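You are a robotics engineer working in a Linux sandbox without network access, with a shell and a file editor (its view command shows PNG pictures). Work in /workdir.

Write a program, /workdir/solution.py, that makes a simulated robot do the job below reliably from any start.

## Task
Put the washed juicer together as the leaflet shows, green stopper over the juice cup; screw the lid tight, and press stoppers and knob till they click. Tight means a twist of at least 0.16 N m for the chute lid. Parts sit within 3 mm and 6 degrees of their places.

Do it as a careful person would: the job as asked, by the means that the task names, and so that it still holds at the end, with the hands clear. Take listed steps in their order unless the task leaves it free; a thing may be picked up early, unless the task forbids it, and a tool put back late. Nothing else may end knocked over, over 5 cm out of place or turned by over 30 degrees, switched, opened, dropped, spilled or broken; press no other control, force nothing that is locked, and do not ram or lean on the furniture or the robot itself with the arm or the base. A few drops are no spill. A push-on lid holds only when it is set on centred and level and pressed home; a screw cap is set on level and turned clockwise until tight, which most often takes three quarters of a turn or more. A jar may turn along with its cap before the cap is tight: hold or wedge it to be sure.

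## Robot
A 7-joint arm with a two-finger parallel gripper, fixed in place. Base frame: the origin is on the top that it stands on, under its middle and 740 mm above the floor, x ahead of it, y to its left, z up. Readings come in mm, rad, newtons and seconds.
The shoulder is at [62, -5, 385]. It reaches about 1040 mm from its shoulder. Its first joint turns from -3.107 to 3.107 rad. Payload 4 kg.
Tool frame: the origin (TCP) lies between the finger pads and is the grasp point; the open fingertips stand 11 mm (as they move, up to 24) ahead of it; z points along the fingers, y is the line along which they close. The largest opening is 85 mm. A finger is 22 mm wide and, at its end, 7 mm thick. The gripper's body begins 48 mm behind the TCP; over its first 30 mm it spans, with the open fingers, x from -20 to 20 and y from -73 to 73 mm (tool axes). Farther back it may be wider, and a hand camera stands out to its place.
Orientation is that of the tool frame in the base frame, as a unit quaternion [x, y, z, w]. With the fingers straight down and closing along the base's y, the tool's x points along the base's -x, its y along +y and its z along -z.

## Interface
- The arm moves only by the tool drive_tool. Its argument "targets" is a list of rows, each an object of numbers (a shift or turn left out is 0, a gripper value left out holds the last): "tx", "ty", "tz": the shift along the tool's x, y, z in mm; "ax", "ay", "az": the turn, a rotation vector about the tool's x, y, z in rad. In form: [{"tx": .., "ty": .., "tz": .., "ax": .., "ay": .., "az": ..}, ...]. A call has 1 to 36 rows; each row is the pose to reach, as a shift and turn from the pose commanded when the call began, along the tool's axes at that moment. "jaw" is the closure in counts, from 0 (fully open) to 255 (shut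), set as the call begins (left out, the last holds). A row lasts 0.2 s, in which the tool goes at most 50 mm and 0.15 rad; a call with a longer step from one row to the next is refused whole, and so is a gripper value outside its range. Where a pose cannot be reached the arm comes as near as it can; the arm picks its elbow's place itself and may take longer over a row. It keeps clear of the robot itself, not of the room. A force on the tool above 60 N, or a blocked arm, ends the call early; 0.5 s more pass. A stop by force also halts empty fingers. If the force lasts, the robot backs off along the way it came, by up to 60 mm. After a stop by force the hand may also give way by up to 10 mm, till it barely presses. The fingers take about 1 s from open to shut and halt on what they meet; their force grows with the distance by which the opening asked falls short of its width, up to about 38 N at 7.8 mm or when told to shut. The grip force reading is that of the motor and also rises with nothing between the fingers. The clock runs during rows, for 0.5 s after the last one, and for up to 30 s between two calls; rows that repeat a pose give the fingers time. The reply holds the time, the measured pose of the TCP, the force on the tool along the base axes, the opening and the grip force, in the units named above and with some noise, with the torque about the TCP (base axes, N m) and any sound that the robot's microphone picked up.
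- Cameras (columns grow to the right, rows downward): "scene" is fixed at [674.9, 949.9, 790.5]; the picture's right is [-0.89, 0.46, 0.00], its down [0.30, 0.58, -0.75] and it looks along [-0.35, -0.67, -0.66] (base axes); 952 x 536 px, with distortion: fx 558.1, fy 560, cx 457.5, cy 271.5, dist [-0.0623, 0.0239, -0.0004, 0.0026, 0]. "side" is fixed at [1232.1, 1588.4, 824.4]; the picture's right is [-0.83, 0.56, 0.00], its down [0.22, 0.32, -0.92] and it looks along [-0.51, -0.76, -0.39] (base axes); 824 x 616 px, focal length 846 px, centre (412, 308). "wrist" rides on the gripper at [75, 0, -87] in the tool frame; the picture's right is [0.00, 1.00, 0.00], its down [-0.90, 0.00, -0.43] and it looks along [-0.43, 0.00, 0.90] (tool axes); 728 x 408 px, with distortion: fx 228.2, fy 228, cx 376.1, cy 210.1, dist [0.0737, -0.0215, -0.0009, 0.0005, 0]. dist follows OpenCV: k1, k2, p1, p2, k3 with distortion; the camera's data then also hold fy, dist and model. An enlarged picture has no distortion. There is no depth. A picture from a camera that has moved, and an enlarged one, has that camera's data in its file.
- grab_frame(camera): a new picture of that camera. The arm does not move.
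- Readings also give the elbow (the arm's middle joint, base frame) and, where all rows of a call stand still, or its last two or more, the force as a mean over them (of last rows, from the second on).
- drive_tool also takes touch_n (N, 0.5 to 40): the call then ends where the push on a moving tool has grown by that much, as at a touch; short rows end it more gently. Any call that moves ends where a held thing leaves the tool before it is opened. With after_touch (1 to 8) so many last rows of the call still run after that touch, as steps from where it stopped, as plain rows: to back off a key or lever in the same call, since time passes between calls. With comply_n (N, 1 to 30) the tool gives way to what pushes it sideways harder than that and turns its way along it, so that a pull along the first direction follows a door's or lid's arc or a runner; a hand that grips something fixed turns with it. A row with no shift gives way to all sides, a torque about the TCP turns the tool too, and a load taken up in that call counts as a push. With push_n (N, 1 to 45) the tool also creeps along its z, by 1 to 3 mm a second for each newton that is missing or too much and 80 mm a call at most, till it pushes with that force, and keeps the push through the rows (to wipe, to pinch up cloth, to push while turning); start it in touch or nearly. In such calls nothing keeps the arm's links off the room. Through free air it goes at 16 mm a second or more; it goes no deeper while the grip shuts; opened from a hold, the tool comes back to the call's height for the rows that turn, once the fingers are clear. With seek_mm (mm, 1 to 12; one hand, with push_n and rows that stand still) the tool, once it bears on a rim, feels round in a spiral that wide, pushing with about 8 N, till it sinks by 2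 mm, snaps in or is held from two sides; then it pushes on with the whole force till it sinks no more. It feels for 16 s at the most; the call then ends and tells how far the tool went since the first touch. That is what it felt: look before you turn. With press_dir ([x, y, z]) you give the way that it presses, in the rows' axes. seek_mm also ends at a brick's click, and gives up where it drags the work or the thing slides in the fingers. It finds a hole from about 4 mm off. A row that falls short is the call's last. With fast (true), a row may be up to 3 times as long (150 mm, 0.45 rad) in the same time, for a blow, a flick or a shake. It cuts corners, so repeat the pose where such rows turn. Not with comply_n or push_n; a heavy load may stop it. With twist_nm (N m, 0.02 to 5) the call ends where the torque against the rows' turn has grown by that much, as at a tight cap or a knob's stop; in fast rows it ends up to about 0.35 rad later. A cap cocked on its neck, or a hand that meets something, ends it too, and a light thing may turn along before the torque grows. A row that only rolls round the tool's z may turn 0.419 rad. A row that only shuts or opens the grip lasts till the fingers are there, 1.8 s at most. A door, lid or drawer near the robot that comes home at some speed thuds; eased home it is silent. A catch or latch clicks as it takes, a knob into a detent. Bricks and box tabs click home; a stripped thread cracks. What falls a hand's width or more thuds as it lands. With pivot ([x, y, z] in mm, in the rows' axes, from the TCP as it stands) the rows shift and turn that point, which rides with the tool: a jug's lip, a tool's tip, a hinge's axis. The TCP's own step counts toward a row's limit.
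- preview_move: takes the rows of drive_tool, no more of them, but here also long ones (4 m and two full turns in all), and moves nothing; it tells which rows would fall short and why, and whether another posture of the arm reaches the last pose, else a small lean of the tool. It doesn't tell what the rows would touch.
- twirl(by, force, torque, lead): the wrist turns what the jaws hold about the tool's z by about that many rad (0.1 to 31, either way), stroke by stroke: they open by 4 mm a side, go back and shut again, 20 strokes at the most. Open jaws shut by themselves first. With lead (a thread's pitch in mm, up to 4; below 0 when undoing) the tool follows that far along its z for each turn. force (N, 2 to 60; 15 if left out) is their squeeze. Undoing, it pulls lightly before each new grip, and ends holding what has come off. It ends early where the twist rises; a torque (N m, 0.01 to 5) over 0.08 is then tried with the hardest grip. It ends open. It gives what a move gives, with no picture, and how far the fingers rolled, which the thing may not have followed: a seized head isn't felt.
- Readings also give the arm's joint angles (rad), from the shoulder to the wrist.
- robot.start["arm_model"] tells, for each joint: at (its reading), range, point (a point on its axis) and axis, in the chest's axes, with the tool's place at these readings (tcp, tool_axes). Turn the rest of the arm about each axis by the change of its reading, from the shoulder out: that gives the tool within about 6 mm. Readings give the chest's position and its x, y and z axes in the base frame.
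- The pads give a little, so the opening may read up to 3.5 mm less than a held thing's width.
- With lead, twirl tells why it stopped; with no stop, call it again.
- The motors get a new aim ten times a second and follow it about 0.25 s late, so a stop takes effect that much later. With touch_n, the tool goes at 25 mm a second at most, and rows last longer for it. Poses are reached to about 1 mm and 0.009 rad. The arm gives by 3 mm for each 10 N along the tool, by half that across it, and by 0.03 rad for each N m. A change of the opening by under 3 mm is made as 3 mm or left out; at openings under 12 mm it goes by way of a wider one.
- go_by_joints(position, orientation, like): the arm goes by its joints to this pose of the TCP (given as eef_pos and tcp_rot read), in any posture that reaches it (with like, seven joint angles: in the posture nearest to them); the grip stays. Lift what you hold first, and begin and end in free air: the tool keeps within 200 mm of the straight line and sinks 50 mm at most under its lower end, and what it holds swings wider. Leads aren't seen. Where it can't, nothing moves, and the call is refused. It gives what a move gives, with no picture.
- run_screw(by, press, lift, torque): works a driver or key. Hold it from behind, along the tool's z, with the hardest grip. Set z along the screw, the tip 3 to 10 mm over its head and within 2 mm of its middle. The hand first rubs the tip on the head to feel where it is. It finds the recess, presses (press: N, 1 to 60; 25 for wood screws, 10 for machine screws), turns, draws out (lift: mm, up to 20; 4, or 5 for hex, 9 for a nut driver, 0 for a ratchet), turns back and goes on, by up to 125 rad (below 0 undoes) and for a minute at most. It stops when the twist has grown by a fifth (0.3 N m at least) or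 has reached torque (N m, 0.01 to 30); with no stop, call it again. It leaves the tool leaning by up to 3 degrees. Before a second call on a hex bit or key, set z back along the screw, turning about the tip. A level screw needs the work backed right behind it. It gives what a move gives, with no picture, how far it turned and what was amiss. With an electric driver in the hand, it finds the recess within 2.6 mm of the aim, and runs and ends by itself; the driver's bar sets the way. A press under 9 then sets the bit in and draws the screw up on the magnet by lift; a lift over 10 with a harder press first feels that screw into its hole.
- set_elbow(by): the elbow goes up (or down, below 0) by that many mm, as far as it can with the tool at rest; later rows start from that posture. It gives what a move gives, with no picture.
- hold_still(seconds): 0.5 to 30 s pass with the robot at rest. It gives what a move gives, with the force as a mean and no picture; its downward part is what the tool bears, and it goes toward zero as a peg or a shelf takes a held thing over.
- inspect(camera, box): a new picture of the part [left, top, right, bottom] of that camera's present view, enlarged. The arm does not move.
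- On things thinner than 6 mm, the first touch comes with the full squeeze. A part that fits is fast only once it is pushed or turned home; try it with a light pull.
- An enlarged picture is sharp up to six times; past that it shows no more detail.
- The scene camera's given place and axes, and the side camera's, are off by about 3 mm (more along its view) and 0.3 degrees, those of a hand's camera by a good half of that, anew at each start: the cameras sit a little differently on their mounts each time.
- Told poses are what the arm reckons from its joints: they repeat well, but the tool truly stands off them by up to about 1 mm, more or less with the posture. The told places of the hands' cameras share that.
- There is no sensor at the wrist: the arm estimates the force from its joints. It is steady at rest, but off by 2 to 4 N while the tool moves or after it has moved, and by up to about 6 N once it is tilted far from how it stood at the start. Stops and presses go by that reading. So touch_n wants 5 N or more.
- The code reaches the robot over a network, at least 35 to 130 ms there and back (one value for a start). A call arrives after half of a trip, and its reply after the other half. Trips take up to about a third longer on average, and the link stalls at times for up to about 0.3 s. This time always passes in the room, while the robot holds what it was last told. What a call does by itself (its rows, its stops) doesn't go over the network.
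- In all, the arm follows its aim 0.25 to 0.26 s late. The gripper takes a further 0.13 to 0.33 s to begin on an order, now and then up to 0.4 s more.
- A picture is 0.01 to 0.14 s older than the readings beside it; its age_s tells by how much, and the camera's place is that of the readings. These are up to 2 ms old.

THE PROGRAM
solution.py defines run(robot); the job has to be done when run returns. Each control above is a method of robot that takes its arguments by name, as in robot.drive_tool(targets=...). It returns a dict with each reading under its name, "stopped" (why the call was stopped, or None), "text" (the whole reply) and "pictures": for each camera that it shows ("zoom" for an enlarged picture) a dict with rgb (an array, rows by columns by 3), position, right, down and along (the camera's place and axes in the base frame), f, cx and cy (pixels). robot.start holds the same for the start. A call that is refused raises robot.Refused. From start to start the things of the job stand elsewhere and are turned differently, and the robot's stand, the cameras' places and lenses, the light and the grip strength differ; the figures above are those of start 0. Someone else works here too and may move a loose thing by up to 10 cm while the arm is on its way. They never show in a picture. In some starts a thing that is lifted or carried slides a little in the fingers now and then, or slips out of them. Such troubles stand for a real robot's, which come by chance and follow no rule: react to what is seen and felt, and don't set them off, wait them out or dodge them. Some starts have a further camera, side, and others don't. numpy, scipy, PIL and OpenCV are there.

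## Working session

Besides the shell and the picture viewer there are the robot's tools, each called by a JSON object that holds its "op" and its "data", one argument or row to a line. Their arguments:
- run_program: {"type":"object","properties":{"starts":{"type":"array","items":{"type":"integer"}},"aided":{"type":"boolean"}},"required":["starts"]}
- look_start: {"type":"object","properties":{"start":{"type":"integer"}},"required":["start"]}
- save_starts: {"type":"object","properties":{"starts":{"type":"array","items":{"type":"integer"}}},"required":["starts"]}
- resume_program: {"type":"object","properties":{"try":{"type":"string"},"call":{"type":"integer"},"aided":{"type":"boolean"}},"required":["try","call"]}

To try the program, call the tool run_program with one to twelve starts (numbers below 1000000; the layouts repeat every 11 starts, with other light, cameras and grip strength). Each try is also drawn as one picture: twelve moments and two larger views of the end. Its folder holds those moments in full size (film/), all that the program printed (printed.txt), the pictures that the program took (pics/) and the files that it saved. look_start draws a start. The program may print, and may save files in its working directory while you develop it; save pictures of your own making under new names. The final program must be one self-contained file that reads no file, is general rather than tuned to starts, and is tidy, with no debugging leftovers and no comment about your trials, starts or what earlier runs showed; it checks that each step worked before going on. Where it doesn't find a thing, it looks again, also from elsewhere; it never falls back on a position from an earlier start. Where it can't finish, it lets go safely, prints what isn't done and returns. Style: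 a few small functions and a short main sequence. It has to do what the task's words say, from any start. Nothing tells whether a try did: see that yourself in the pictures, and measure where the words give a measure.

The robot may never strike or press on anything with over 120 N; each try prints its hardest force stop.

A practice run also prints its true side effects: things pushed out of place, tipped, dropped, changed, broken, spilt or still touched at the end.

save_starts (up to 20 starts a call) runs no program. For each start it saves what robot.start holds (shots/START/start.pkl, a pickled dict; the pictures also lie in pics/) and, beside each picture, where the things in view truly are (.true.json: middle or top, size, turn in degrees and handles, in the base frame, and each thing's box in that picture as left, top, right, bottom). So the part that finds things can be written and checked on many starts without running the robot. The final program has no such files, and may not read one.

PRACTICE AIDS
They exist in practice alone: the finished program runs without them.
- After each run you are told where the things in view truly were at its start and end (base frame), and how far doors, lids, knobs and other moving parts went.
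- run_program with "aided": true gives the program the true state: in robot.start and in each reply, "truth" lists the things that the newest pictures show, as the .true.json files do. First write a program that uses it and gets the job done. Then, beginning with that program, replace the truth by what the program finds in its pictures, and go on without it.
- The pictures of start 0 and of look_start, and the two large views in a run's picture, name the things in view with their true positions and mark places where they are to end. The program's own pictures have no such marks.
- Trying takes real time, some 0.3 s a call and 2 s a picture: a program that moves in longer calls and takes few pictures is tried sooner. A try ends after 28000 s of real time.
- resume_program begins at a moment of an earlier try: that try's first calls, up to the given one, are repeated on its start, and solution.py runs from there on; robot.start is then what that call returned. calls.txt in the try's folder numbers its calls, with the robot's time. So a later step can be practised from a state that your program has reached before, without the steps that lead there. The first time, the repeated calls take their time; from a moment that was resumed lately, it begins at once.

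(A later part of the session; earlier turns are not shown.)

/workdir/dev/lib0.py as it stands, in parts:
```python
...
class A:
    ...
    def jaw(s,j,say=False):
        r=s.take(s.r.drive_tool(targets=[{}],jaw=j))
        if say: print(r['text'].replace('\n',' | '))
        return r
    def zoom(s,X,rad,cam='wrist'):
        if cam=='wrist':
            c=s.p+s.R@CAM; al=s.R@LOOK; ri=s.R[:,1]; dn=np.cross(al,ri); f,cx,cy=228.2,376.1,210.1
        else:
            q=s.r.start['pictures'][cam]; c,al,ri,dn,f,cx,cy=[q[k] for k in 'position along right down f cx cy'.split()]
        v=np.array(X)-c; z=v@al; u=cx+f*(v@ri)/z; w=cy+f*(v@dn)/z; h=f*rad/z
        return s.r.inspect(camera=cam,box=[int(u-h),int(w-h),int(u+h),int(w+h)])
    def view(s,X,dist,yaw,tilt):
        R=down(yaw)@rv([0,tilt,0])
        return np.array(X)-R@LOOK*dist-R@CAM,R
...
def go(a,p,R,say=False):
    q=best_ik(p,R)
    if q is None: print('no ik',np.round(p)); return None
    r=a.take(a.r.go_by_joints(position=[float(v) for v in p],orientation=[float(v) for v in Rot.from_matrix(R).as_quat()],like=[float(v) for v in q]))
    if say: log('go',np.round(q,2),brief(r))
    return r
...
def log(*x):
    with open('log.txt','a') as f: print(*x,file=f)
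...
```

```bash
cd /workdir; d=$(ls -d runs/* | tail -1); sed 's/| joint angles.*\]//; s/| torque: [^|]*//' $d/log.txt | cut -c1-220;  cat $d/printed.txt | cut -c1-200
```

```text
black pulp cup [ 520. -215.   96.]
t: 77.5 | eef_pos: [520.2, -214.2, 96.2] | force: [-0.6, -0.3, -0.2] | grip_width: 80.5 | gripper_force: 0.0  
t: 79.5 | eef_pos: [520.2, -214.3, 96.6] | force: [-0.7, -0.2, 0.1] | mean force: [-0.73, -0.31, 0.01] | grip_width: 59.1 | gripper_force: 22.0  
t: 81.2 | eef_pos: [519.0, -214.8, 315.7] | force: [-3.0, 0.4, -1.6] | grip_width: 59.1 | gripper_force: 22.0  
t: 102.9 | eef_pos: [519.1, -214.3, 96.7] | force: [-1.4, -0.3, 0.2] | grip_width: 59.1 | gripper_force: 22.1  
green froth sieve [525. 506.  51.]
t: 114.8 | eef_pos: [523.7, 505.1, 50.1] | force: [-2.0, 0.8, 0.4] | grip_width: 80.5 | gripper_force: 0.1  
t: 116.7 | eef_pos: [524.2, 504.6, 50.3] | force: [-2.2, 0.0, -2.1] | mean force: [-1.97, 0.35, -1.68] | grip_width: 59.7 | gripper_force: 22.5  
t: 118.4 | eef_pos: [525.1, 504.5, 270.4] | force: [-2.3, -0.8, -1.0] | grip_width: 59.7 | gripper_force: 22.1  
t: 140.6 | eef_pos: [524.4, 505.1, 50.3] | force: [-2.4, -2.3, 1.0] | grip_width: 59.7 | gripper_force: 22.7  
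juicer drum [ 148. -198.   76.]
t: 160.1 | eef_pos: [150.1, -200.8, 149.1] | force: [-1.0, 1.1, 1.1] | grip_width: 24.8 | gripper_force: 0.1  | out of reach, approached as far as the arm can: row 1 (row 1: joint 4 at its end (1 is at the shoulder); sho
t: 161.5 | eef_pos: [150.1, -200.8, 149.1] | force: [-0.8, 1.2, 1.2] | mean force: [-0.83, 1.12, 0.94] | grip_width: 0.0 | gripper_force: 30.6  
t: 162.9 | eef_pos: [147.9, -198.8, 296.0] | force: [-1.9, -0.4, -0.4] | grip_width: 0.0 | gripper_force: 30.6  
t: 193.8 | eef_pos: [150.7, -201.8, 148.8] | force: [-0.2, 1.0, -0.3] | grip_width: 0.0 | gripper_force: 30.6  
grey wiper frame [ 387. -273.   92.]
t: 208.0 | eef_pos: [387.8, -272.6, 92.6] | force: [-2.1, -1.3, 0.3] | grip_width: 24.8 | gripper_force: 0.0  
t: 209.5 | eef_pos: [387.9, -272.6, 92.5] | force: [-2.0, -1.4, 0.3] | mean force: [-1.94, -1.45, 0.33] | grip_width: 7.9 | gripper_force: 37.5  
t: 211.3 | eef_pos: [387.5, -272.3, 312.4] | force: [-1.4, -0.5, -0.3] | grip_width: 7.9 | gripper_force: 37.5  
t: 233.4 | eef_pos: [387.8, -273.4, 95.3] | force: [-2.4, -1.1, 3.9] | grip_width: 7.6 | gripper_force: 37.9  
mesh strainer [ 445. -106.  104.]
t: 243.8 | eef_pos: [446.2, -106.2, 104.2] | force: [-2.0, 0.1, 0.3] | grip_width: 24.8 | gripper_force: 0.0  
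t: 245.2 | eef_pos: [446.0, -106.1, 104.8] | force: [0.4, 0.1, 0.7] | mean force: [-0.19, 0.22, 0.21] | grip_width: 5.0 | gripper_force: 36.0  
t: 246.9 | eef_pos: [444.5, -106.9, 301.6] | force: [-1.1, 0.7, 0.5] | grip_width: 0.0 | gripper_force: 31.0  | stopped in row 5: the held thing left the tool; the commanded pose is now the measured one
t: 268.1 | eef_pos: [445.6, -105.7, 108.8] | force: [-1.9, -0.6, -0.2] | grip_width: 0.0 | gripper_force: 30.4  | stopped in row 1: the force on the tool changed by as much as was asked; the commanded pose now lies on th
brown auger [523. 290.  96.]
t: 279.2 | eef_pos: [523.0, 289.7, 96.8] | force: [-1.5, -0.5, 0.2] | grip_width: 39.9 | gripper_force: 0.2  
t: 281.1 | eef_pos: [522.8, 289.6, 96.4] | force: [-1.1, -0.9, 0.2] | mean force: [-1.24, -0.83, 0.0] | grip_width: 17.5 | gripper_force: 22.3  
t: 282.8 | eef_pos: [521.9, 290.6, 316.6] | force: [-1.8, -1.1, -2.3] | grip_width: 17.5 | gripper_force: 22.2  
t: 304.1 | eef_pos: [522.9, 289.7, 98.1] | force: [-0.7, -1.0, 0.4] | grip_width: 17.5 | gripper_force: 22.0  | stopped in row 1: the force on the tool changed by as much as was asked; the commanded pose now lies on the 
chute lid [237. 327. 128.]
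t: 314.2 | eef_pos: [237.1, 327.2, 127.2] | force: [-0.8, -1.2, -1.3] | grip_width: 65.3 | gripper_force: 0.1  
t: 316.3 | eef_pos: [237.2, 327.3, 127.4] | force: [-0.2, -0.9, -1.3] | mean force: [-0.58, -1.11, -1.3] | grip_width: 40.3 | gripper_force: 22.0  
t: 318.1 | eef_pos: [236.1, 326.7, 347.3] | force: [-1.5, 0.6, -1.4] | grip_width: 40.3 | gripper_force: 23.1  
t: 338.2 | eef_pos: [237.1, 326.8, 128.7] | force: [-4.0, -1.8, 2.1] | grip_width: 40.3 | gripper_force: 22.0  
red hopper [265. 502.  59.]
mesh brush [442. 492.  64.]
t: 349.7 | eef_pos: [441.9, 491.4, 63.6] | force: [-0.7, -1.1, 0.9] | grip_width: 39.6 | gripper_force: 0.1  
t: 351.7 | eef_pos: [441.9, 491.5, 63.9] | force: [-0.9, -1.2, 1.1] | mean force: [-0.82, -1.27, 1.01] | grip_width: 19.5 | gripper_force: 21.6  
t: 353.3 | eef_pos: [441.5, 491.7, 284.2] | force: [-0.6, 0.9, -1.6] | grip_width: 19.5 | gripper_force: 21.8  
t: 374.0 | eef_pos: [442.3, 491.5, 63.8] | force: [-2.2, -0.7, -0.4] | grip_width: 19.5 | gripper_force: 22.2  
orange shaft seal [491.   4.  44.]
t: 385.0 | eef_pos: [490.9, 4.3, 44.2] | force: [-0.9, -0.1, 0.4] | grip_width: 39.6 | gripper_force: 0.1  
t: 386.7 | eef_pos: [490.9, 4.3, 44.3] | force: [-0.7, -1.2, -0.2] | mean force: [-0.69, -1.08, -0.32] | grip_width: 21.4 | gripper_force: 17.0  
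t: 388.5 | eef_pos: [489.4, 3.4, 264.0] | force: [-3.0, 0.1, -1.9] | grip_width: 21.4 | gripper_force: 16.7  
t: 408.4 | eef_pos: [490.5, 4.8, 44.4] | force: [-0.2, 0.2, -1.6] | grip_width: 21.1 | gripper_force: 15.8  
no ik [246. 200. 211.]
no ik [246.  -5. 219.]
t: 246.9 | eef_pos: [444.5, -106.9, 301.6] | tcp_rot: [0.996, -0.089, -0.001, 0.0] | force: [-1.1, 0.7, 0.5] | torque: [-0.11, -0.31, -0.15] | grip_width: 0.0 | gripper_force: 31.0 | joint angles: [-0
t: 268.1 | eef_pos: [445.6, -105.7, 108.8] | tcp_rot: [0.996, -0.087, 0.0, 0.0] | force: [-1.9, -0.6, -0.2] | torque: [0.13, -0.23, -0.06] | grip_width: 0.0 | gripper_force: 30.4 | joint angles: [-0.2
t: 304.1 | eef_pos: [522.9, 289.7, 98.1] | tcp_rot: [0.961, 0.276, -0.002, 0.001] | force: [-0.7, -1.0, 0.4] | torque: [0.19, -0.05, -0.04] | grip_width: 17.5 | gripper_force: 22.0 | joint angles: [0.
no ik [265. 502. 279.]
```

```bash
cd /workdir; cat > dev/prof.py <<'E'
import pickle,sys,numpy as np,cv2
def proj(pic,X):
    v=X-pic['position']; z=v@pic['along']
    return np.stack([pic['cx']+pic['f']*(v@pic['right'])/z, pic['cy']+pic['f']*(v@pic['down'])/z],-1)
def rect(pic,O,ex,ey,hx,hy,s,step=10,gamma=0.7):
    xs=np.arange(-hx*s,hx*s)/s; ys=-np.arange(-hy*s,hy*s)/s
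    X=O+xs[None,:,None]*ex+ys[:,None,None]*ey
    uv=proj(pic,X).astype(np.float32)-0.5
    im=cv2.remap(pic['rgb'],uv[...,0],uv[...,1],cv2.INTER_CUBIC)
    im=(255*(im/255.)**gamma).astype(np.uint8).copy()
    for x in range(-int(hx//step)*step,int(hx)+1,step):
        for y in range(-int(hy//step)*step,int(hy)+1,step):
            cv2.drawMarker(im,(int((x+hx)*s),int((hy-y)*s)),(0,255,255) if x and y else (255,0,255),cv2.MARKER_CROSS,3)
    return im
E
python3 - <<'E'
import sys; sys.path.insert(0,'dev')
from prof import *
import glob
d=sorted(glob.glob('runs/*'))[-1]
M=pickle.load(open(d+'/show.pkl','rb'))
H={'black pulp cup':50,'green froth sieve':35,'grey wiper frame':55,'brown auger':45,'chute lid':65,'mesh brush':55,'orange shaft seal':15}
A=[];B=[]
for n,ang,pic,C,R in M:
    if n not in H: continue
    ax=R[:,2]; v=C-pic['position']; ex=np.cross(v,ax); ex/=np.linalg.norm(ex)
    h=H[n]
    if ang==0: im=rect(pic,C,ex,ax,h,h,260/h,10 if h>20 else 5); cv2.putText(im,f'{n} {260/h:.2f}px/mm',(3,15),0,.5,(255,255,0)); A.append(im[:520,:520])
    else:
        im=pic['rgb'][:,208:744]; B.append(cv2.resize((255*(im/255.)**.7).astype(np.uint8),(400,400)))
def grid(L,c):
    L=L+[0*L[0]]*(-len(L)%c); return np.vstack([np.hstack(L[i:i+c]) for i in range(0,len(L),c)])
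cv2.imwrite('pics/m.png',grid(A[:6],3)[...,::-1]); cv2.imwrite('pics/m2.png',grid(B,4)[...,::-1])
E
```

```text
(no output)
```

View /workdir/pics/m.png

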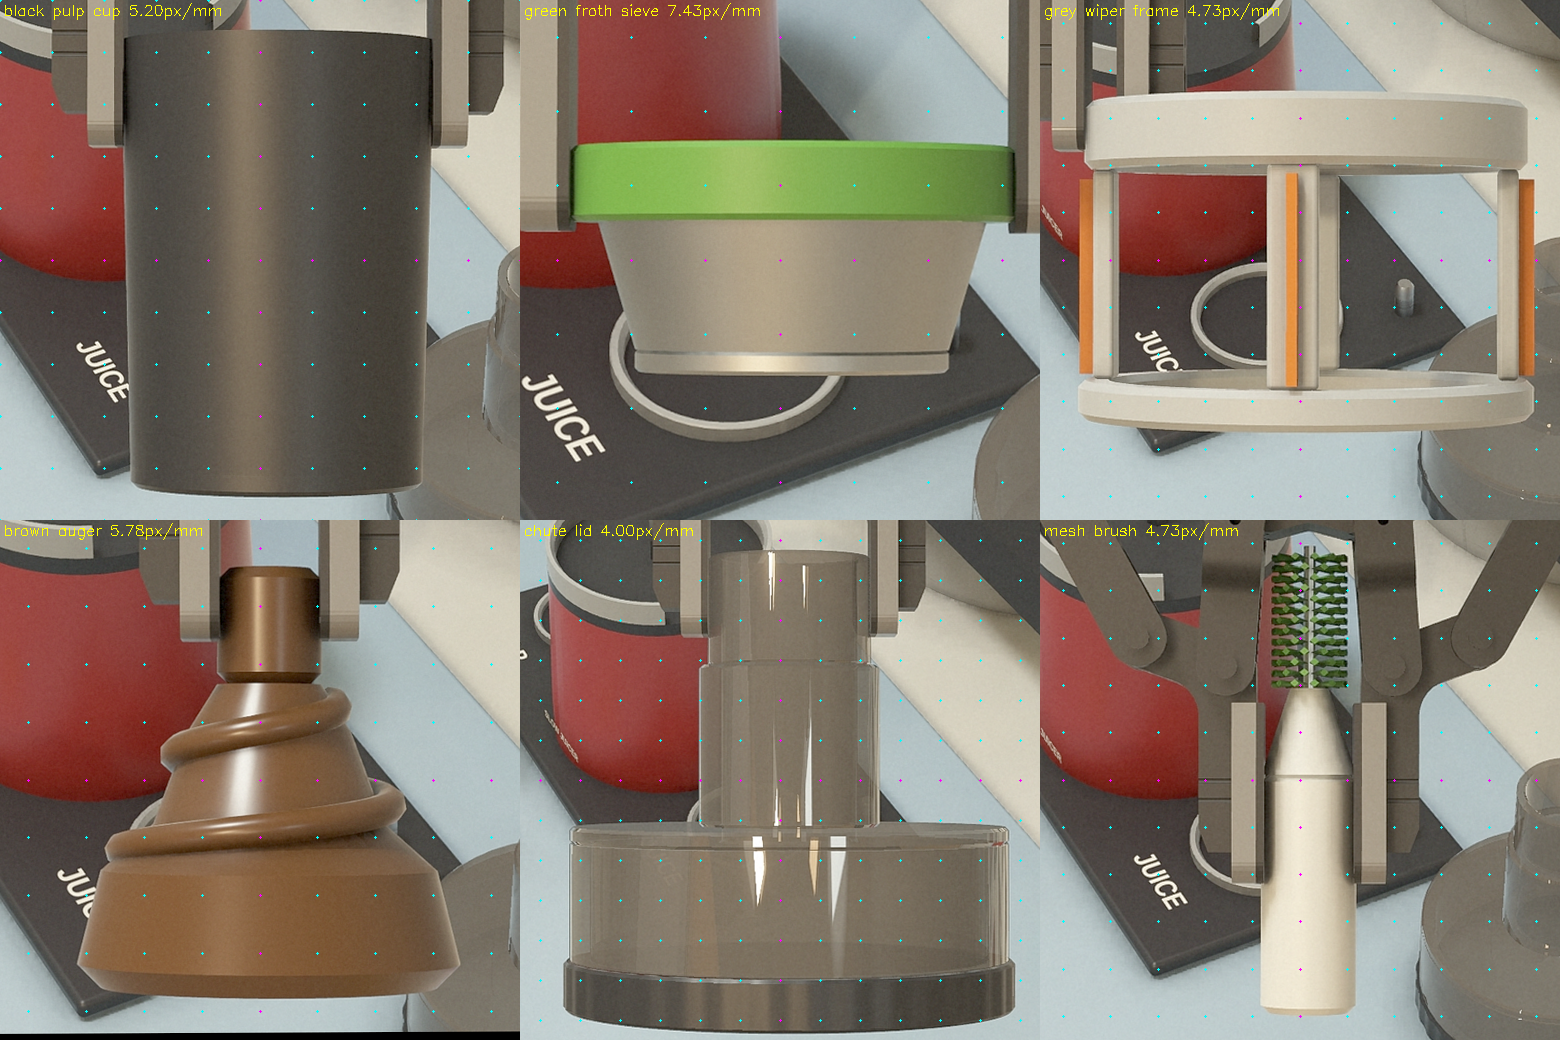

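View /workdir/pics/m2.png

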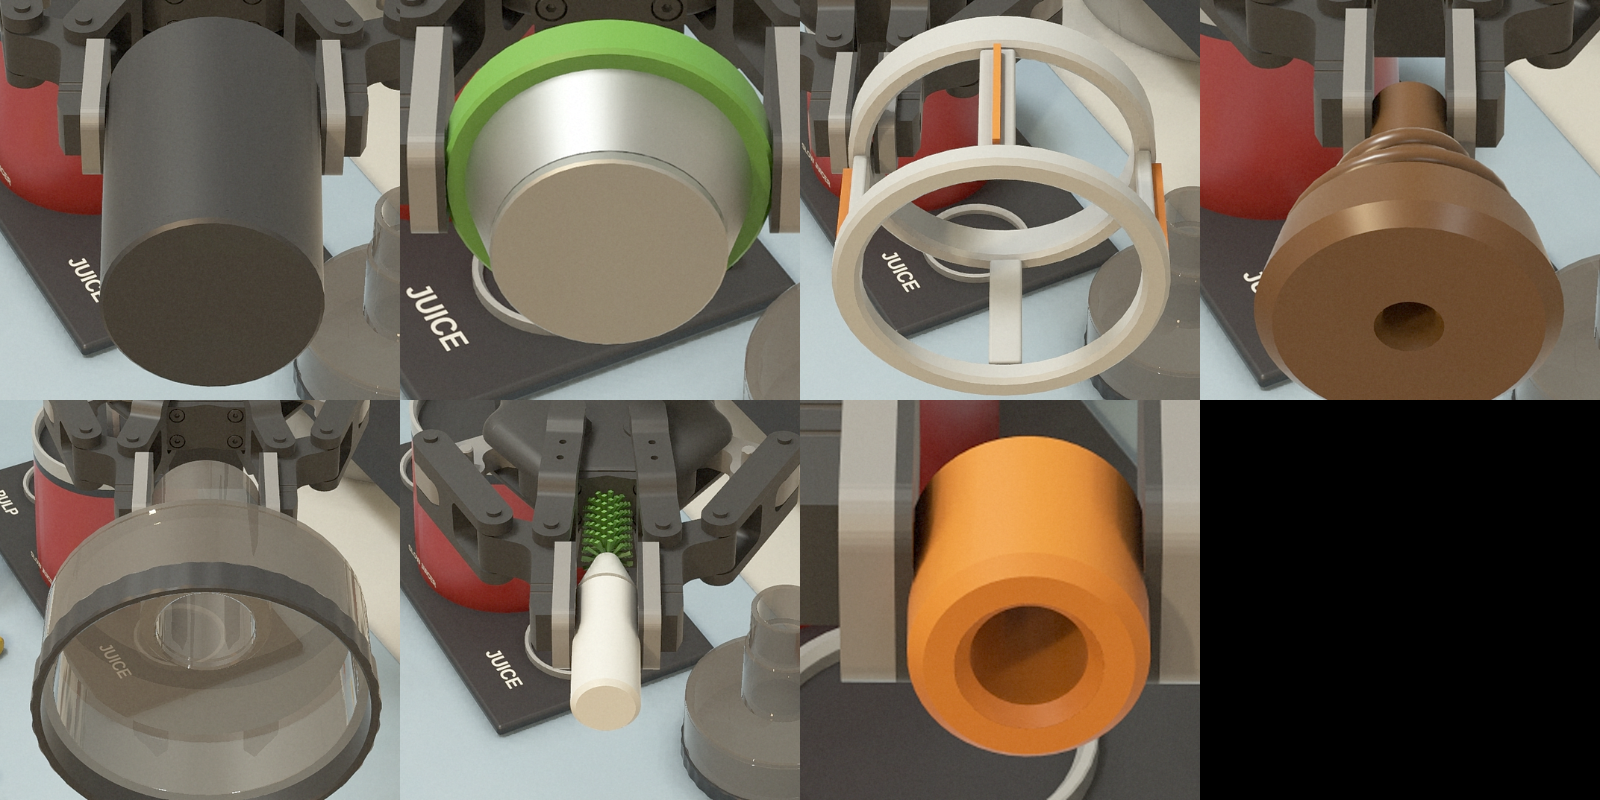

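View /workdir/runs/005_start0/film.png

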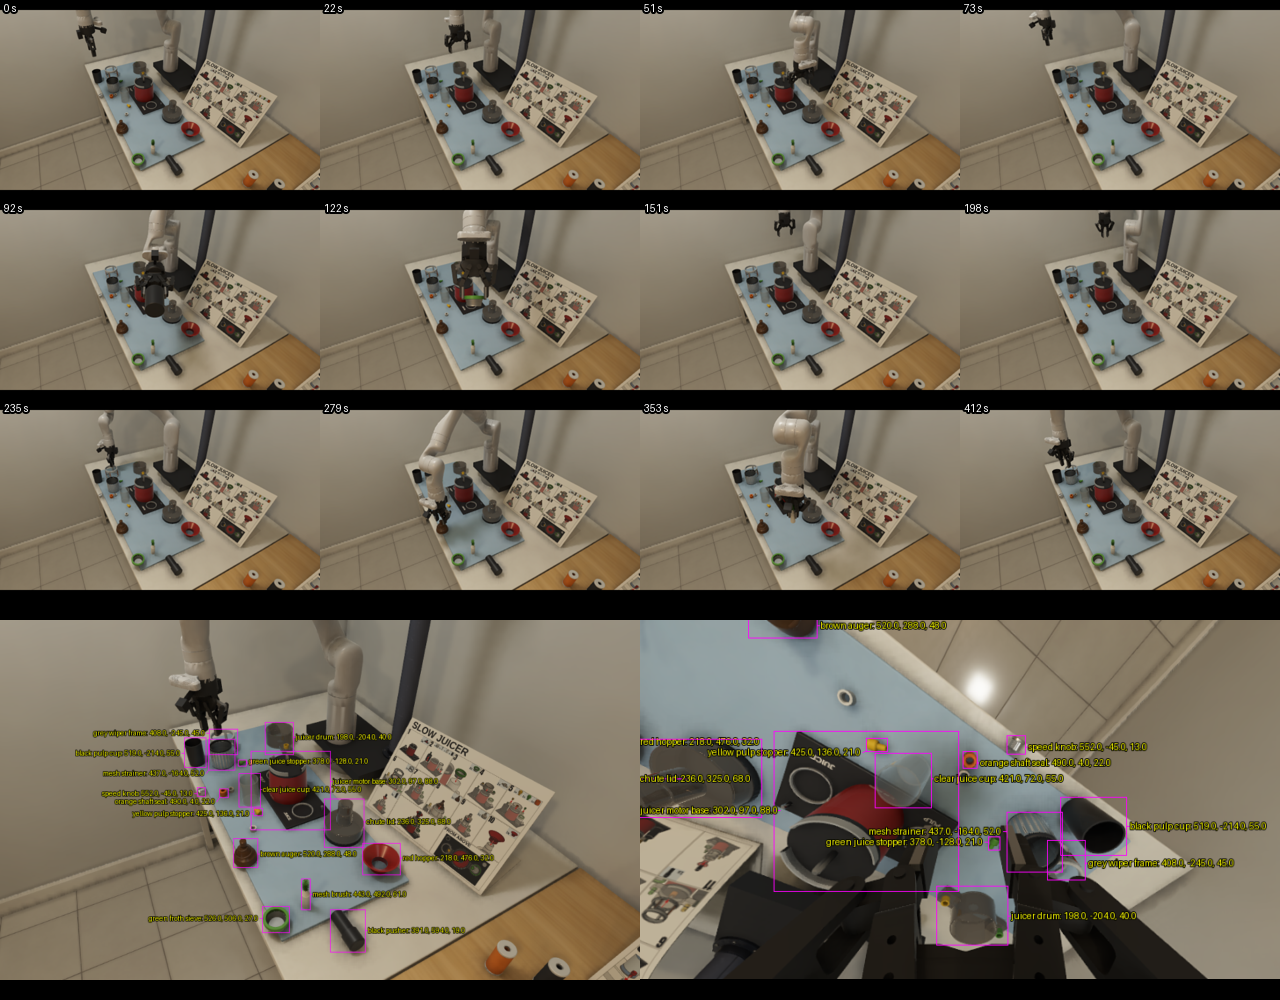

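```bash
cd /workdir; python3 - <<'E'
import sys; sys.path.insert(0,'dev')
from prof import *
B=pickle.load(open('runs/005_start0/base.pkl','rb'))
for b in B: print(b['position'],round(b['f']),b['along'])
L=[cv2.resize((255*(b['rgb']/255.)**.7).astype(np.uint8)[:,110:618],(508,408)) for b in (B[1],B[2],B[4],B[5],B[7],B[9])]
cv2.imwrite('pics/m.png',np.vstack([np.hstack(L[:3]),np.hstack(L[3:])])[...,::-1])
E
cat dev/lib0.py - > solution.py <<'E'
def run(robot):
    a=A(robot); T=a.truth; S=robot.start['pictures']['scene']; out=[]
    show=S['position']+750*S['along']
    z=S['down']; x=S['right']
    for k,(R,j) in enumerate([(np.c_[x,np.cross(z,x),z],0),(np.c_[np.cross(x,z),x,z],0),(np.c_[np.cross(x,z),x,z],200)]):
        R=Rot.from_matrix(R).as_matrix(); p=show+R[:,2]*110
        if k<2: go(a,p,R)
        else: a.jaw(j)
        out.append((a.zoom(show,160,'scene')['pictures']['zoom'],a.p,a.R))
        w=robot.grab_frame(camera='wrist')['pictures']['wrist']
        log(np.round(a.R.T@(w['position']-a.p),2),np.round(a.R.T@w['along'],4),np.round(a.R.T@w['right'],4))
    pickle.dump(out,open('hand.pkl','wb'))
    a.jaw(0)
    out=[]
    for n,rad in [('juicer drum',100),('mesh strainer',55),('red hopper',55)]:
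        X=np.array(T[n]['centre'])
        for cam in ('scene','side'): out.append((n,a.zoom(X,rad,cam)['pictures']['zoom']))
    X=np.array(T['juicer drum']['centre'])
    for yaw,tilt,d in ((np.pi-0.3,-0.3,330),(np.pi-1.5,0,330),(np.pi,-0.7,330)):
        p,R=a.view(X,d,yaw,tilt)
        if go(a,p,R) is None: continue
        out.append(('juicer drum',a.zoom(X,65)['pictures']['zoom']))
        w=out[-1][1]
        log(np.round(a.R.T@(w['position']-a.p),2),np.round(a.R.T@w['along'],4),np.round(a.R.T@w['right'],4))
    pickle.dump(out,open('more.pkl','wb'))
E
```

```text
[303.   97.2 435.5] 984 [-5.2e-03  4.0e-04 -1.0e+00]
[457.1  96.5 391.3] 984 [-0.5189  0.0035 -0.8549]
[302.6 -31.9 406.5] 995 [-0.0013  0.4321 -0.9019]
[301.6 225.7 406.4] 995 [ 1.000e-04 -4.318e-01 -9.020e-01]
[430.3 199.4 278.7] 1126 [-0.519   0.0036 -0.8548]
[274.9  70.8 292.9] 1113 [ 0.0037  0.4313 -0.9022]
[274.5 329.2 293.1] 1113 [-0.0015 -0.4293 -0.9032]
[430.6  -5.1 287.3] 1126 [-5.187e-01 -3.000e-04 -8.551e-01]
[ 274.  -134.1  301.2] 1112 [ 0.0019  0.435  -0.9004]
[274.9 123.9 301.5] 1126 [-0.003  -0.4294 -0.9031]
```

View /workdir/pics/m.png

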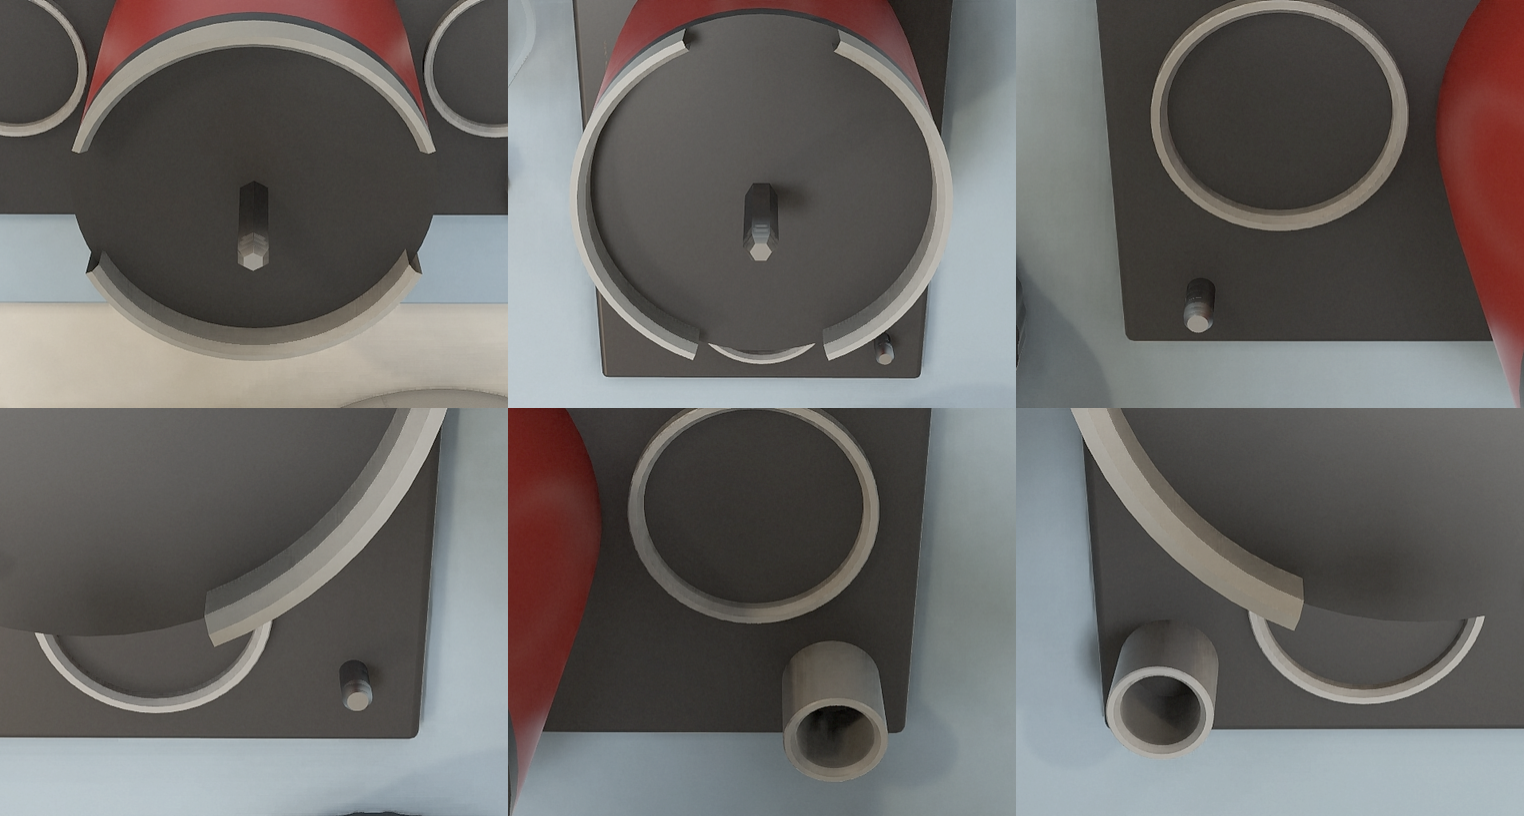

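{"op": "run_program", "data": {
  "starts": [0],
  "aided": true
}}

```text
start 0: the program ran to its end; ended at 35 s after 22 calls; force stops 0; side effects: none; picture: runs/006_start0/film.png
truly, at the start (base frame, mm): clear juice cup middle [421.0, 72.0, 55.0], turned -2.0 degrees; black pulp cup middle [520.0, -215.0, 55.0], turned 103.0 degrees; green froth sieve middle [525.0, 506.0, 27.0], turned 40.0 degrees; juicer drum middle [198.0, -204.0, 40.0], turned -97.0 degrees; orange shaft seal middle [491.0, 4.0, 22.0], turned -166.0 degrees; grey wiper frame middle [412.0, -236.0, 45.0], turned 8.0 degrees; mesh strainer middle [452.0, -70.0, 52.0], turned 101.0 degrees; brown auger middle [523.0, 290.0, 48.0], turned -133.0 degrees; red hopper middle [218.0, 476.0, 32.0], turned -143.0 degrees; black pusher middle [391.0, 594.0, 19.0], turned -161.0 degrees; mesh brush middle [442.0, 492.0, 61.0], turned 90.0 degrees; green juice stopper middle [378.0, -128.0, 21.0], turned 99.0 degrees; yellow pulp stopper middle [425.0, 136.0, 21.0], turned -162.0 degrees; chute lid middle [237.0, 327.0, 68.0], turned 90.0 degrees; speed knob middle [552.0, -45.0, 13.0], turned 96.0 degrees; juicer motor base middle [302.0, 97.0, 88.0], turned 90.0 degrees
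truly, at the end (base frame, mm): clear juice cup middle [421.0, 72.0, 55.0], turned -2.0 degrees; black pulp cup middle [520.0, -215.0, 55.0], turned 103.0 degrees; green froth sieve middle [525.0, 506.0, 27.0], turned 40.0 degrees; juicer drum middle [198.0, -204.0, 40.0], turned -97.0 degrees; orange shaft seal middle [491.0, 4.0, 22.0], turned -166.0 degrees; grey wiper frame middle [412.0, -236.0, 45.0], turned 8.0 degrees; mesh strainer middle [452.0, -70.0, 52.0], turned 101.0 degrees; brown auger middle [523.0, 290.0, 48.0], turned -133.0 degrees; red hopper middle [218.0, 476.0, 32.0], turned -143.0 degrees; black pusher middle [391.0, 594.0, 19.0], turned -161.0 degrees; mesh brush middle [442.0, 492.0, 61.0], turned 90.0 degrees; green juice stopper middle [378.0, -128.0, 21.0], turned 99.0 degrees; yellow pulp stopper middle [425.0, 136.0, 21.0], turned -162.0 degrees; chute lid middle [237.0, 327.0, 68.0], turned 90.0 degrees; speed knob middle [552.0, -45.0, 13.0], turned 96.0 degrees; juicer motor base middle [302.0, 97.0, 88.0], turned 90.0 degrees
```

```bash
cd /workdir; d=$(ls -d runs/* | tail -1); cat $d/log.txt; python3 - <<'E'
import sys,glob; sys.path.insert(0,'dev')
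from prof import *
d=sorted(glob.glob('runs/*'))[-1]
H=pickle.load(open(d+'/hand.pkl','rb'))
L=[]
for k,(pic,p,R) in enumerate(H):
    ex=R[:,0] if k==0 else R[:,1]
    L.append(rect(pic,p-R[:,2]*100,ex,-R[:,2],120,140,2.2,20))
cv2.imwrite('pics/m2.png',np.hstack(L)[...,::-1])
M=pickle.load(open(d+'/more.pkl','rb'))
L=[cv2.resize((255*(b['rgb']/255.)**.7).astype(np.uint8),(540,int(540*b['rgb'].shape[0]/b['rgb'].shape[1])))[:400] for n,b in M]
L=[np.pad(l,((0,400-len(l)),(0,0),(0,0))) for l in L]; L+=[0*L[0]]*(-len(L)%3)
cv2.imwrite('pics/m3.png',np.vstack([np.hstack(L[i:i+3]) for i in range(0,len(L),3)])[...,::-1])
E
```

```text
[ 7.543e+01  4.000e-02 -8.734e+01] [-0.4295  0.001   0.9031] [ 4.e-04  1.e+00 -8.e-04]
[ 75.06   0.54 -87.37] [-0.4313  0.0014  0.9023] [ 1.0e-04  1.0e+00 -1.4e-03]
[ 74.98   0.67 -87.52] [-0.4306 -0.0011  0.9026] [-9.0000e-04  1.0001e+00  8.0000e-04]
[ 74.99   0.36 -87.49] [-0.4313 -0.001   0.9022] [0.0021 1.     0.002 ]
[ 75.77   0.25 -87.5 ] [-0.4314  0.0017  0.9022] [ 6.0e-04  1.0e+00 -1.6e-03]
[ 74.84  -0.49 -87.57] [-4.300e-01  9.000e-04  9.029e-01] [3.e-03 1.e+00 5.e-04]
```

View /workdir/pics/m2.png

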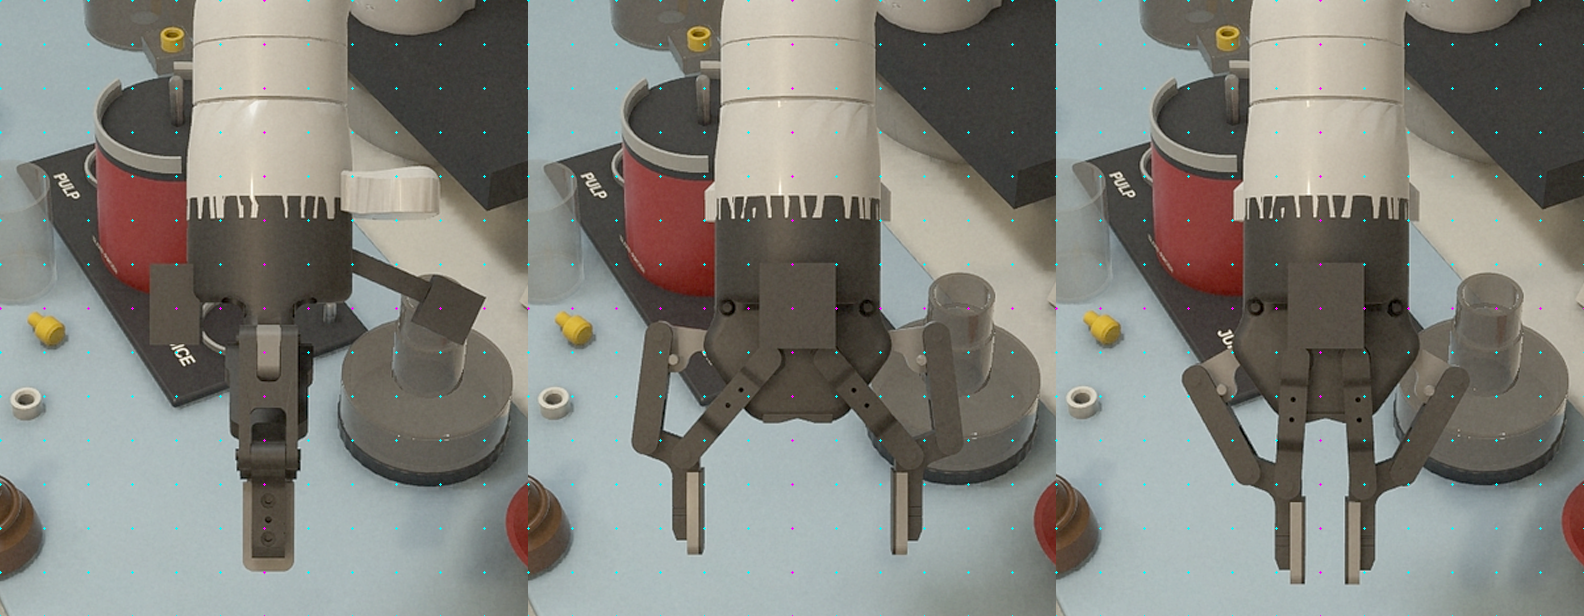

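View /workdir/pics/m3.png

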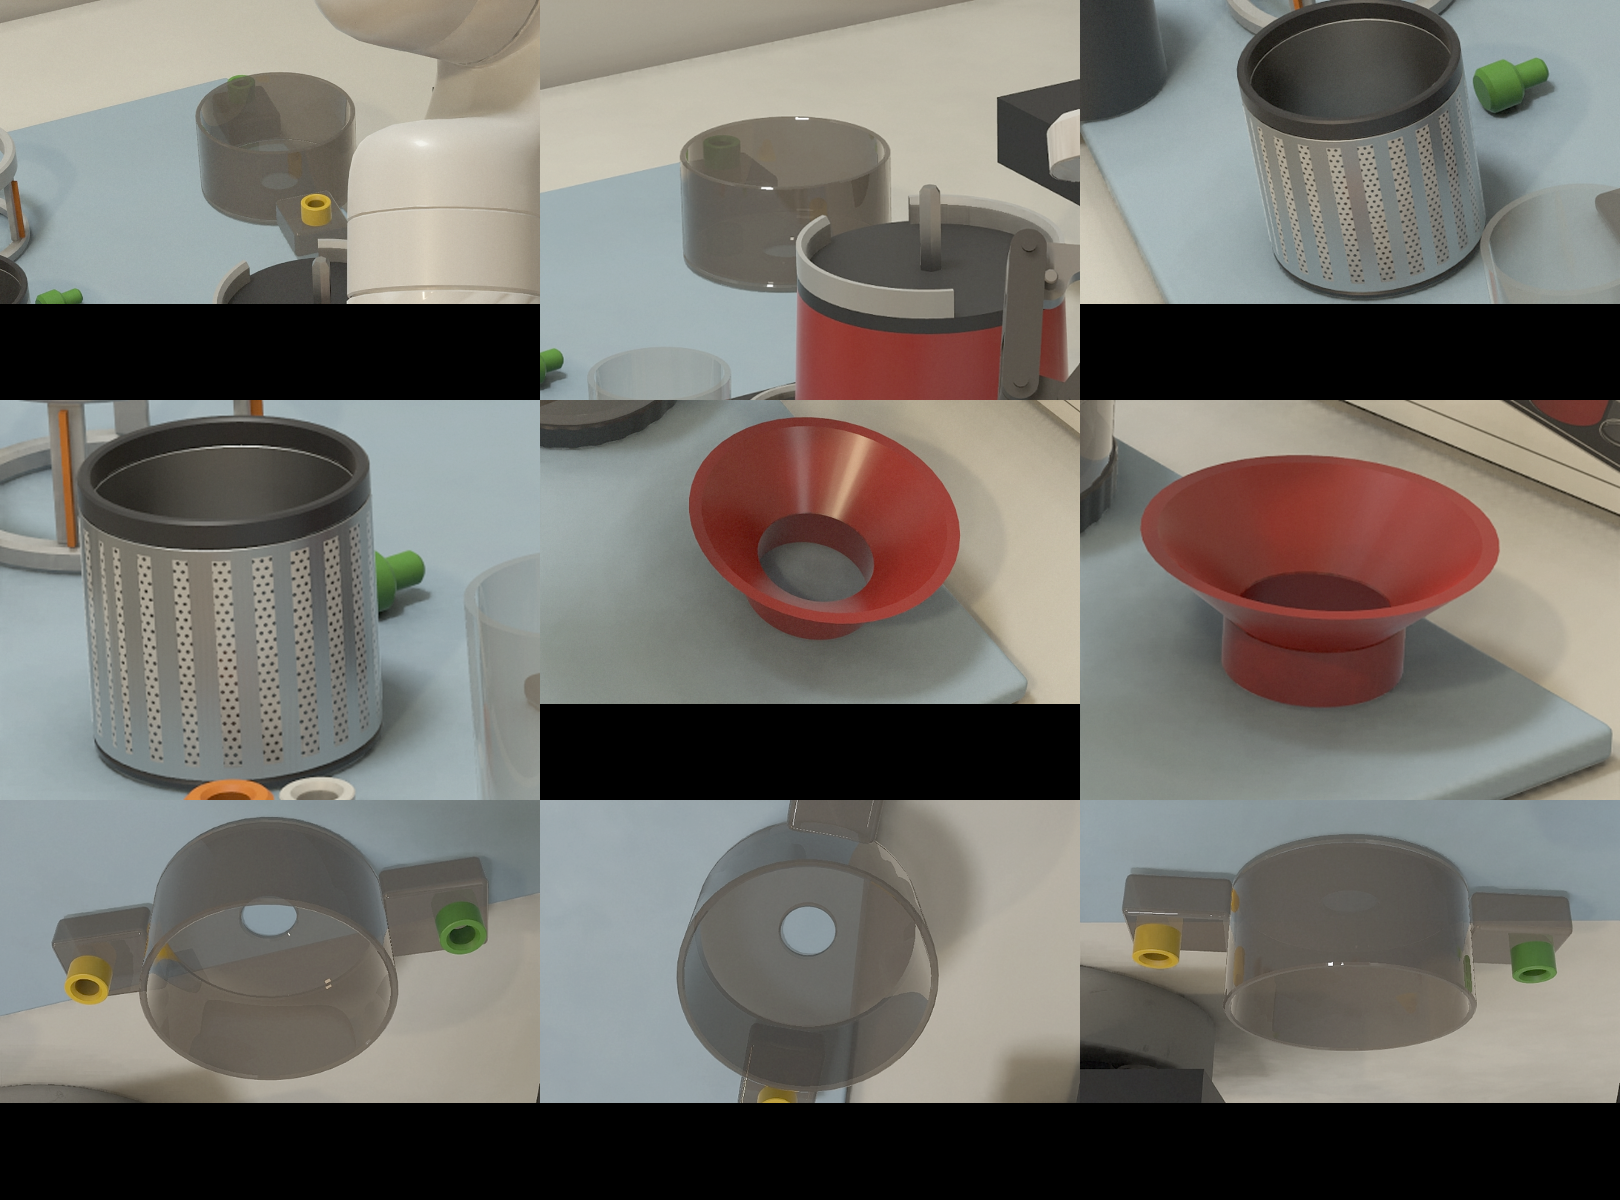

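```bash
cd /workdir; cat > dev/meas.py <<'E'
import pickle,sys,json,glob,numpy as np,cv2
from scipy.spatial.transform import Rotation as Rot
from scipy.optimize import least_squares
from scipy import ndimage as ni
def load(f):
    p=json.load(open(f[:-4]+'.json')); p={k:np.array(v) for k,v in p.items()}; p['rgb']=cv2.imread(f)[...,::-1].copy(); return p
def proj(p,X,cal=np.zeros(6)):
    A=np.array([p['right'],p['down'],p['along']])
    v=((X-p['position'])@A.T-cal[:3])@Rot.from_rotvec(cal[3:]).as_matrix()
    return np.stack([p['cx']+p['f']*v[...,0]/v[...,2]-.5,p['cy']+p['f']*v[...,1]/v[...,2]-.5],-1)
def grads(p):
    if 'gx' not in p:
        I=cv2.GaussianBlur(np.sqrt(p['rgb'].astype(np.float32))*16,(0,0),0.8)
        p['gx']=cv2.Sobel(I,-1,1,0)/8; p['gy']=cv2.Sobel(I,-1,0,1)/8
    return p['gx'],p['gy']
def samp(I,uv):
    sh=uv.shape[:-1]; u=uv.reshape(-1,uv.shape[-2],2).astype(np.float32)
    return cv2.remap(I,u[...,0],u[...,1],cv2.INTER_LINEAR).reshape(*sh,-1)
def circ(c,r,n=90,R=np.eye(3)):
    a=np.arange(n)*2*np.pi/n
    return np.asarray(c)+r*np.c_[np.cos(a),np.sin(a),0*a]@R.T, np.c_[-np.sin(a),np.cos(a),0*a]@R.T
def resp(p,X,T,cal,offs=None):
    uv=proj(p,X,cal); t=proj(p,X+0.1*T,cal)-uv; n=np.stack([t[...,1],-t[...,0]],-1); n/=np.linalg.norm(n,axis=-1,keepdims=True)
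    gx,gy=grads(p)
    if offs is not None: q=uv[:,None]+n[:,None]*offs[:,None]; m=n[:,None]
    else: q,m=uv,n
    return np.linalg.norm(samp(gx,q)*m[...,:1]+samp(gy,q)*m[...,1:],axis=-1),uv,n
def tomo(views,c,rs,zs,cal,R=np.eye(3)):
    X0,T=circ([0,0,0],1,60,R); S=0
    for p in views:
        X=np.asarray(c)+X0[None,None]*rs[None,:,None,None]+zs[:,None,None,None]*R[:,2]
        g=np.stack([resp(p,X[i],T,cal)[0] for i in range(len(zs))]); S=S+(g/(g+3)).mean(-1)
    return S/len(views)
def peaks(S,rs,zs,k=12):
    m=(ni.maximum_filter(S,5)==S); i,j=np.nonzero(m); o=np.argsort(-S[i,j])[:k]
    return [(round(float(rs[j[a]]),1),round(float(zs[i[a]]),1),round(float(S[i[a],j[a]]),2)) for a in o]
def bundle(items,cal,freecal=True,reach=(10,6,4,3,2,2)):
    # items: [views, [x,y,z,r]]
    x=np.r_[cal,np.concatenate([i[1] for i in items])].astype(float)
    for rc in reach:
        obs=[]
        for k,(vs,_) in enumerate(items):
            q=x[6+4*k:10+4*k]
            for p in vs:
                offs=np.arange(-rc,rc+.01,.25); X,T=circ(q[:3],q[3]); g,uv,n=resp(p,X,T,x[:6],offs)
                j=(g*np.exp(-.5*(offs/rc)**2)).argmax(1); w=g[np.arange(len(g)),j]; ok=(w>2)&(j>0)&(j<len(offs)-1)
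                obs.append((k,p,ok,(uv+n*offs[j,None])[ok],n[ok]))
        def res(x):
            return np.concatenate([((proj(p,circ(x[6+4*k:9+4*k],x[9+4*k])[0][ok],x[:6])-t)*n).sum(1) for k,p,ok,t,n in obs]+[(x[:6]-cal)/np.r_[2,2,2,.003,.003,.003]*(1 if freecal else 1e4)])
        s=least_squares(res,x,loss='cauchy',f_scale=rc/4,x_scale=np.r_[1,1,1,.003,.003,.003,np.ones(len(x)-6)]); x=s.x
    print('med res',np.median(abs(s.fun)))
    return x[:6],x[6:].reshape(-1,4)
E
python3 - <<'E'
import sys; sys.path.insert(0,'dev')
from meas import *
np.set_printoptions(suppress=True,precision=2,linewidth=150)
B=pickle.load(open('runs/005_start0/base.pkl','rb'))+[load(f'runs/003_start0/pics/{k}_zoom.png') for k in ('029','032','034','036')]
z=np.zeros(6)
rs=np.arange(45,65,.25);zs=np.arange(110,150,.25)
print(peaks(tomo(B[:4]+[B[10]],[302,97,0],rs,zs,z),rs,zs,6))
for nm,vs,x0,y0,rr,zr in [('ringJ',B[4:7]+B[10:12],range(299,306),range(194,205),(28,36),(15,28)),('hold',[B[7],B[8],B[9],B[10],B[12]],range(243,253),range(-35,-25),(10,16),(35,60)),('pin',B[4:7]+B[10:12],range(243,253),range(220,230),(2,4.1),(25,36))]:
    rs=np.arange(*rr,.5);zs=np.arange(*zr,1.)
    best=max((peaks(tomo(vs,[x,y,0],rs,zs,z),rs,zs,1)[0][::-1],x,y) for x in x0 for y in y0); print(nm,best)
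E
```

```text
[(53.0, 136.8, 0.6), (57.5, 130.5, 0.58), (58.0, 128.0, 0.56), (54.2, 134.5, 0.55), (56.8, 122.8, 0.54), (53.5, 140.5, 0.52)]
ringJ ((0.55, 23.0, 30.5), 300, 198)
hold ((0.7, 47.0, 12.0), 247, -26)
pin ((0.64, 29.0, 2.5), 246, 220)
```

```bash
cd /workdir; python3 - <<'E'
import sys; sys.path.insert(0,'dev')
from meas import *
np.set_printoptions(suppress=True,precision=2,linewidth=150)
B=pickle.load(open('runs/005_start0/base.pkl','rb'))+[load(f'runs/003_start0/pics/{k}_zoom.png') for k in ('029','032','034','036')]
z=np.zeros(6)
top=B[:4]+[B[10]]; J=B[4:7]+B[10:12]; P=[B[7],B[8],B[9],B[10],B[12]]
cal,Q=bundle([(J,[246,220,29,2.7]),(P,[247,-26,47,14.5]),(J,[301,197,22,33]),(P,[301,-3,22,33]),(top,[302,97,139,57.5]),(top,[302,97,164,2.8])],z,reach=(14,10,8,6,4,3,2,2))
print(cal[:3],cal[3:]*1e3); print(Q)
np.save('dev/cal0.npy',cal)
L=[]
for nm,vs,c,rr,zr in [('top',top,Q[4],(48,63),(118,146)),('ring',J,Q[2],(26,37),(12,28)),('hold',P,Q[1],(8,18),(36,54)),('pin',J,Q[0],(1.5,6),(15,34)),('shaft',top,Q[5],(1.5,8),(150,168)),('body',B[1:],Q[4],(54,68),(10,30))]:
    rs=np.arange(*rr,.2);zs=np.arange(*zr,.2)
    S=tomo(vs,[c[0],c[1],0],rs,zs,cal); print(nm,peaks(S,rs,zs,7))
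L=[]
for i in (1,2,4,7,8,9):
    im=(255*(B[i]['rgb']/255.)**.7).astype(np.uint8)
    for q in Q:
        for u in proj(B[i],circ(q[:3],q[3],40)[0],cal):
            if abs(u).max()<2000: cv2.circle(im,(int(round(u[0])),int(round(u[1]))),1,(255,0,255),-1)
    L.append(im[:,110:618])
cv2.imwrite('pics/m.png',np.vstack([np.hstack(L[:3]),np.hstack(L[3:])])[...,::-1])
E
```

```text
med res 0.32360804027066137
[ 1.82 -0.14  1.22] [ 2.33 -2.99  2.23]
[[246.3  219.77  30.66   3.61]
 [245.41 -24.2   47.1   12.99]
 [301.56 197.24  24.06  32.36]
 [301.44  -2.87  24.14  32.38]
 [301.38  96.92 127.67  57.28]
 [301.7   97.02 163.7    2.76]]
top [(52.6, 135.2, 0.72), (57.0, 138.2, 0.63), (54.6, 138.2, 0.63), (57.2, 127.4, 0.6), (52.6, 126.6, 0.59), (51.8, 128.2, 0.59), (57.6, 129.2, 0.59)]
ring [(32.2, 24.2, 0.69), (28.8, 22.2, 0.64), (30.2, 24.4, 0.6), (28.4, 20.0, 0.57), (30.8, 27.4, 0.56), (31.8, 21.6, 0.53), (31.6, 17.2, 0.51)]
hold [(13.0, 47.0, 0.75), (11.2, 45.0, 0.7), (11.0, 44.4, 0.7), (11.0, 46.4, 0.69), (10.0, 44.8, 0.65), (9.2, 38.6, 0.61), (10.2, 50.4, 0.58)]
pin [(3.5, 33.8, 0.77), (3.9, 31.6, 0.71), (3.7, 18.2, 0.61), (2.3, 25.8, 0.61), (4.7, 20.0, 0.61), (1.5, 24.0, 0.61), (3.3, 23.6, 0.56)]
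shaft [(2.7, 163.6, 0.92), (2.9, 152.6, 0.75), (2.7, 153.4, 0.74), (4.3, 161.2, 0.67), (4.9, 159.0, 0.66), (4.7, 157.4, 0.65), (4.9, 156.6, 0.64)]
body [(60.4, 20.4, 0.18), (61.0, 24.0, 0.17), (60.8, 28.2, 0.16), (60.8, 12.2, 0.15), (61.0, 13.0, 0.14), (64.0, 29.8, 0.13), (64.8, 28.6, 0.13)]
```

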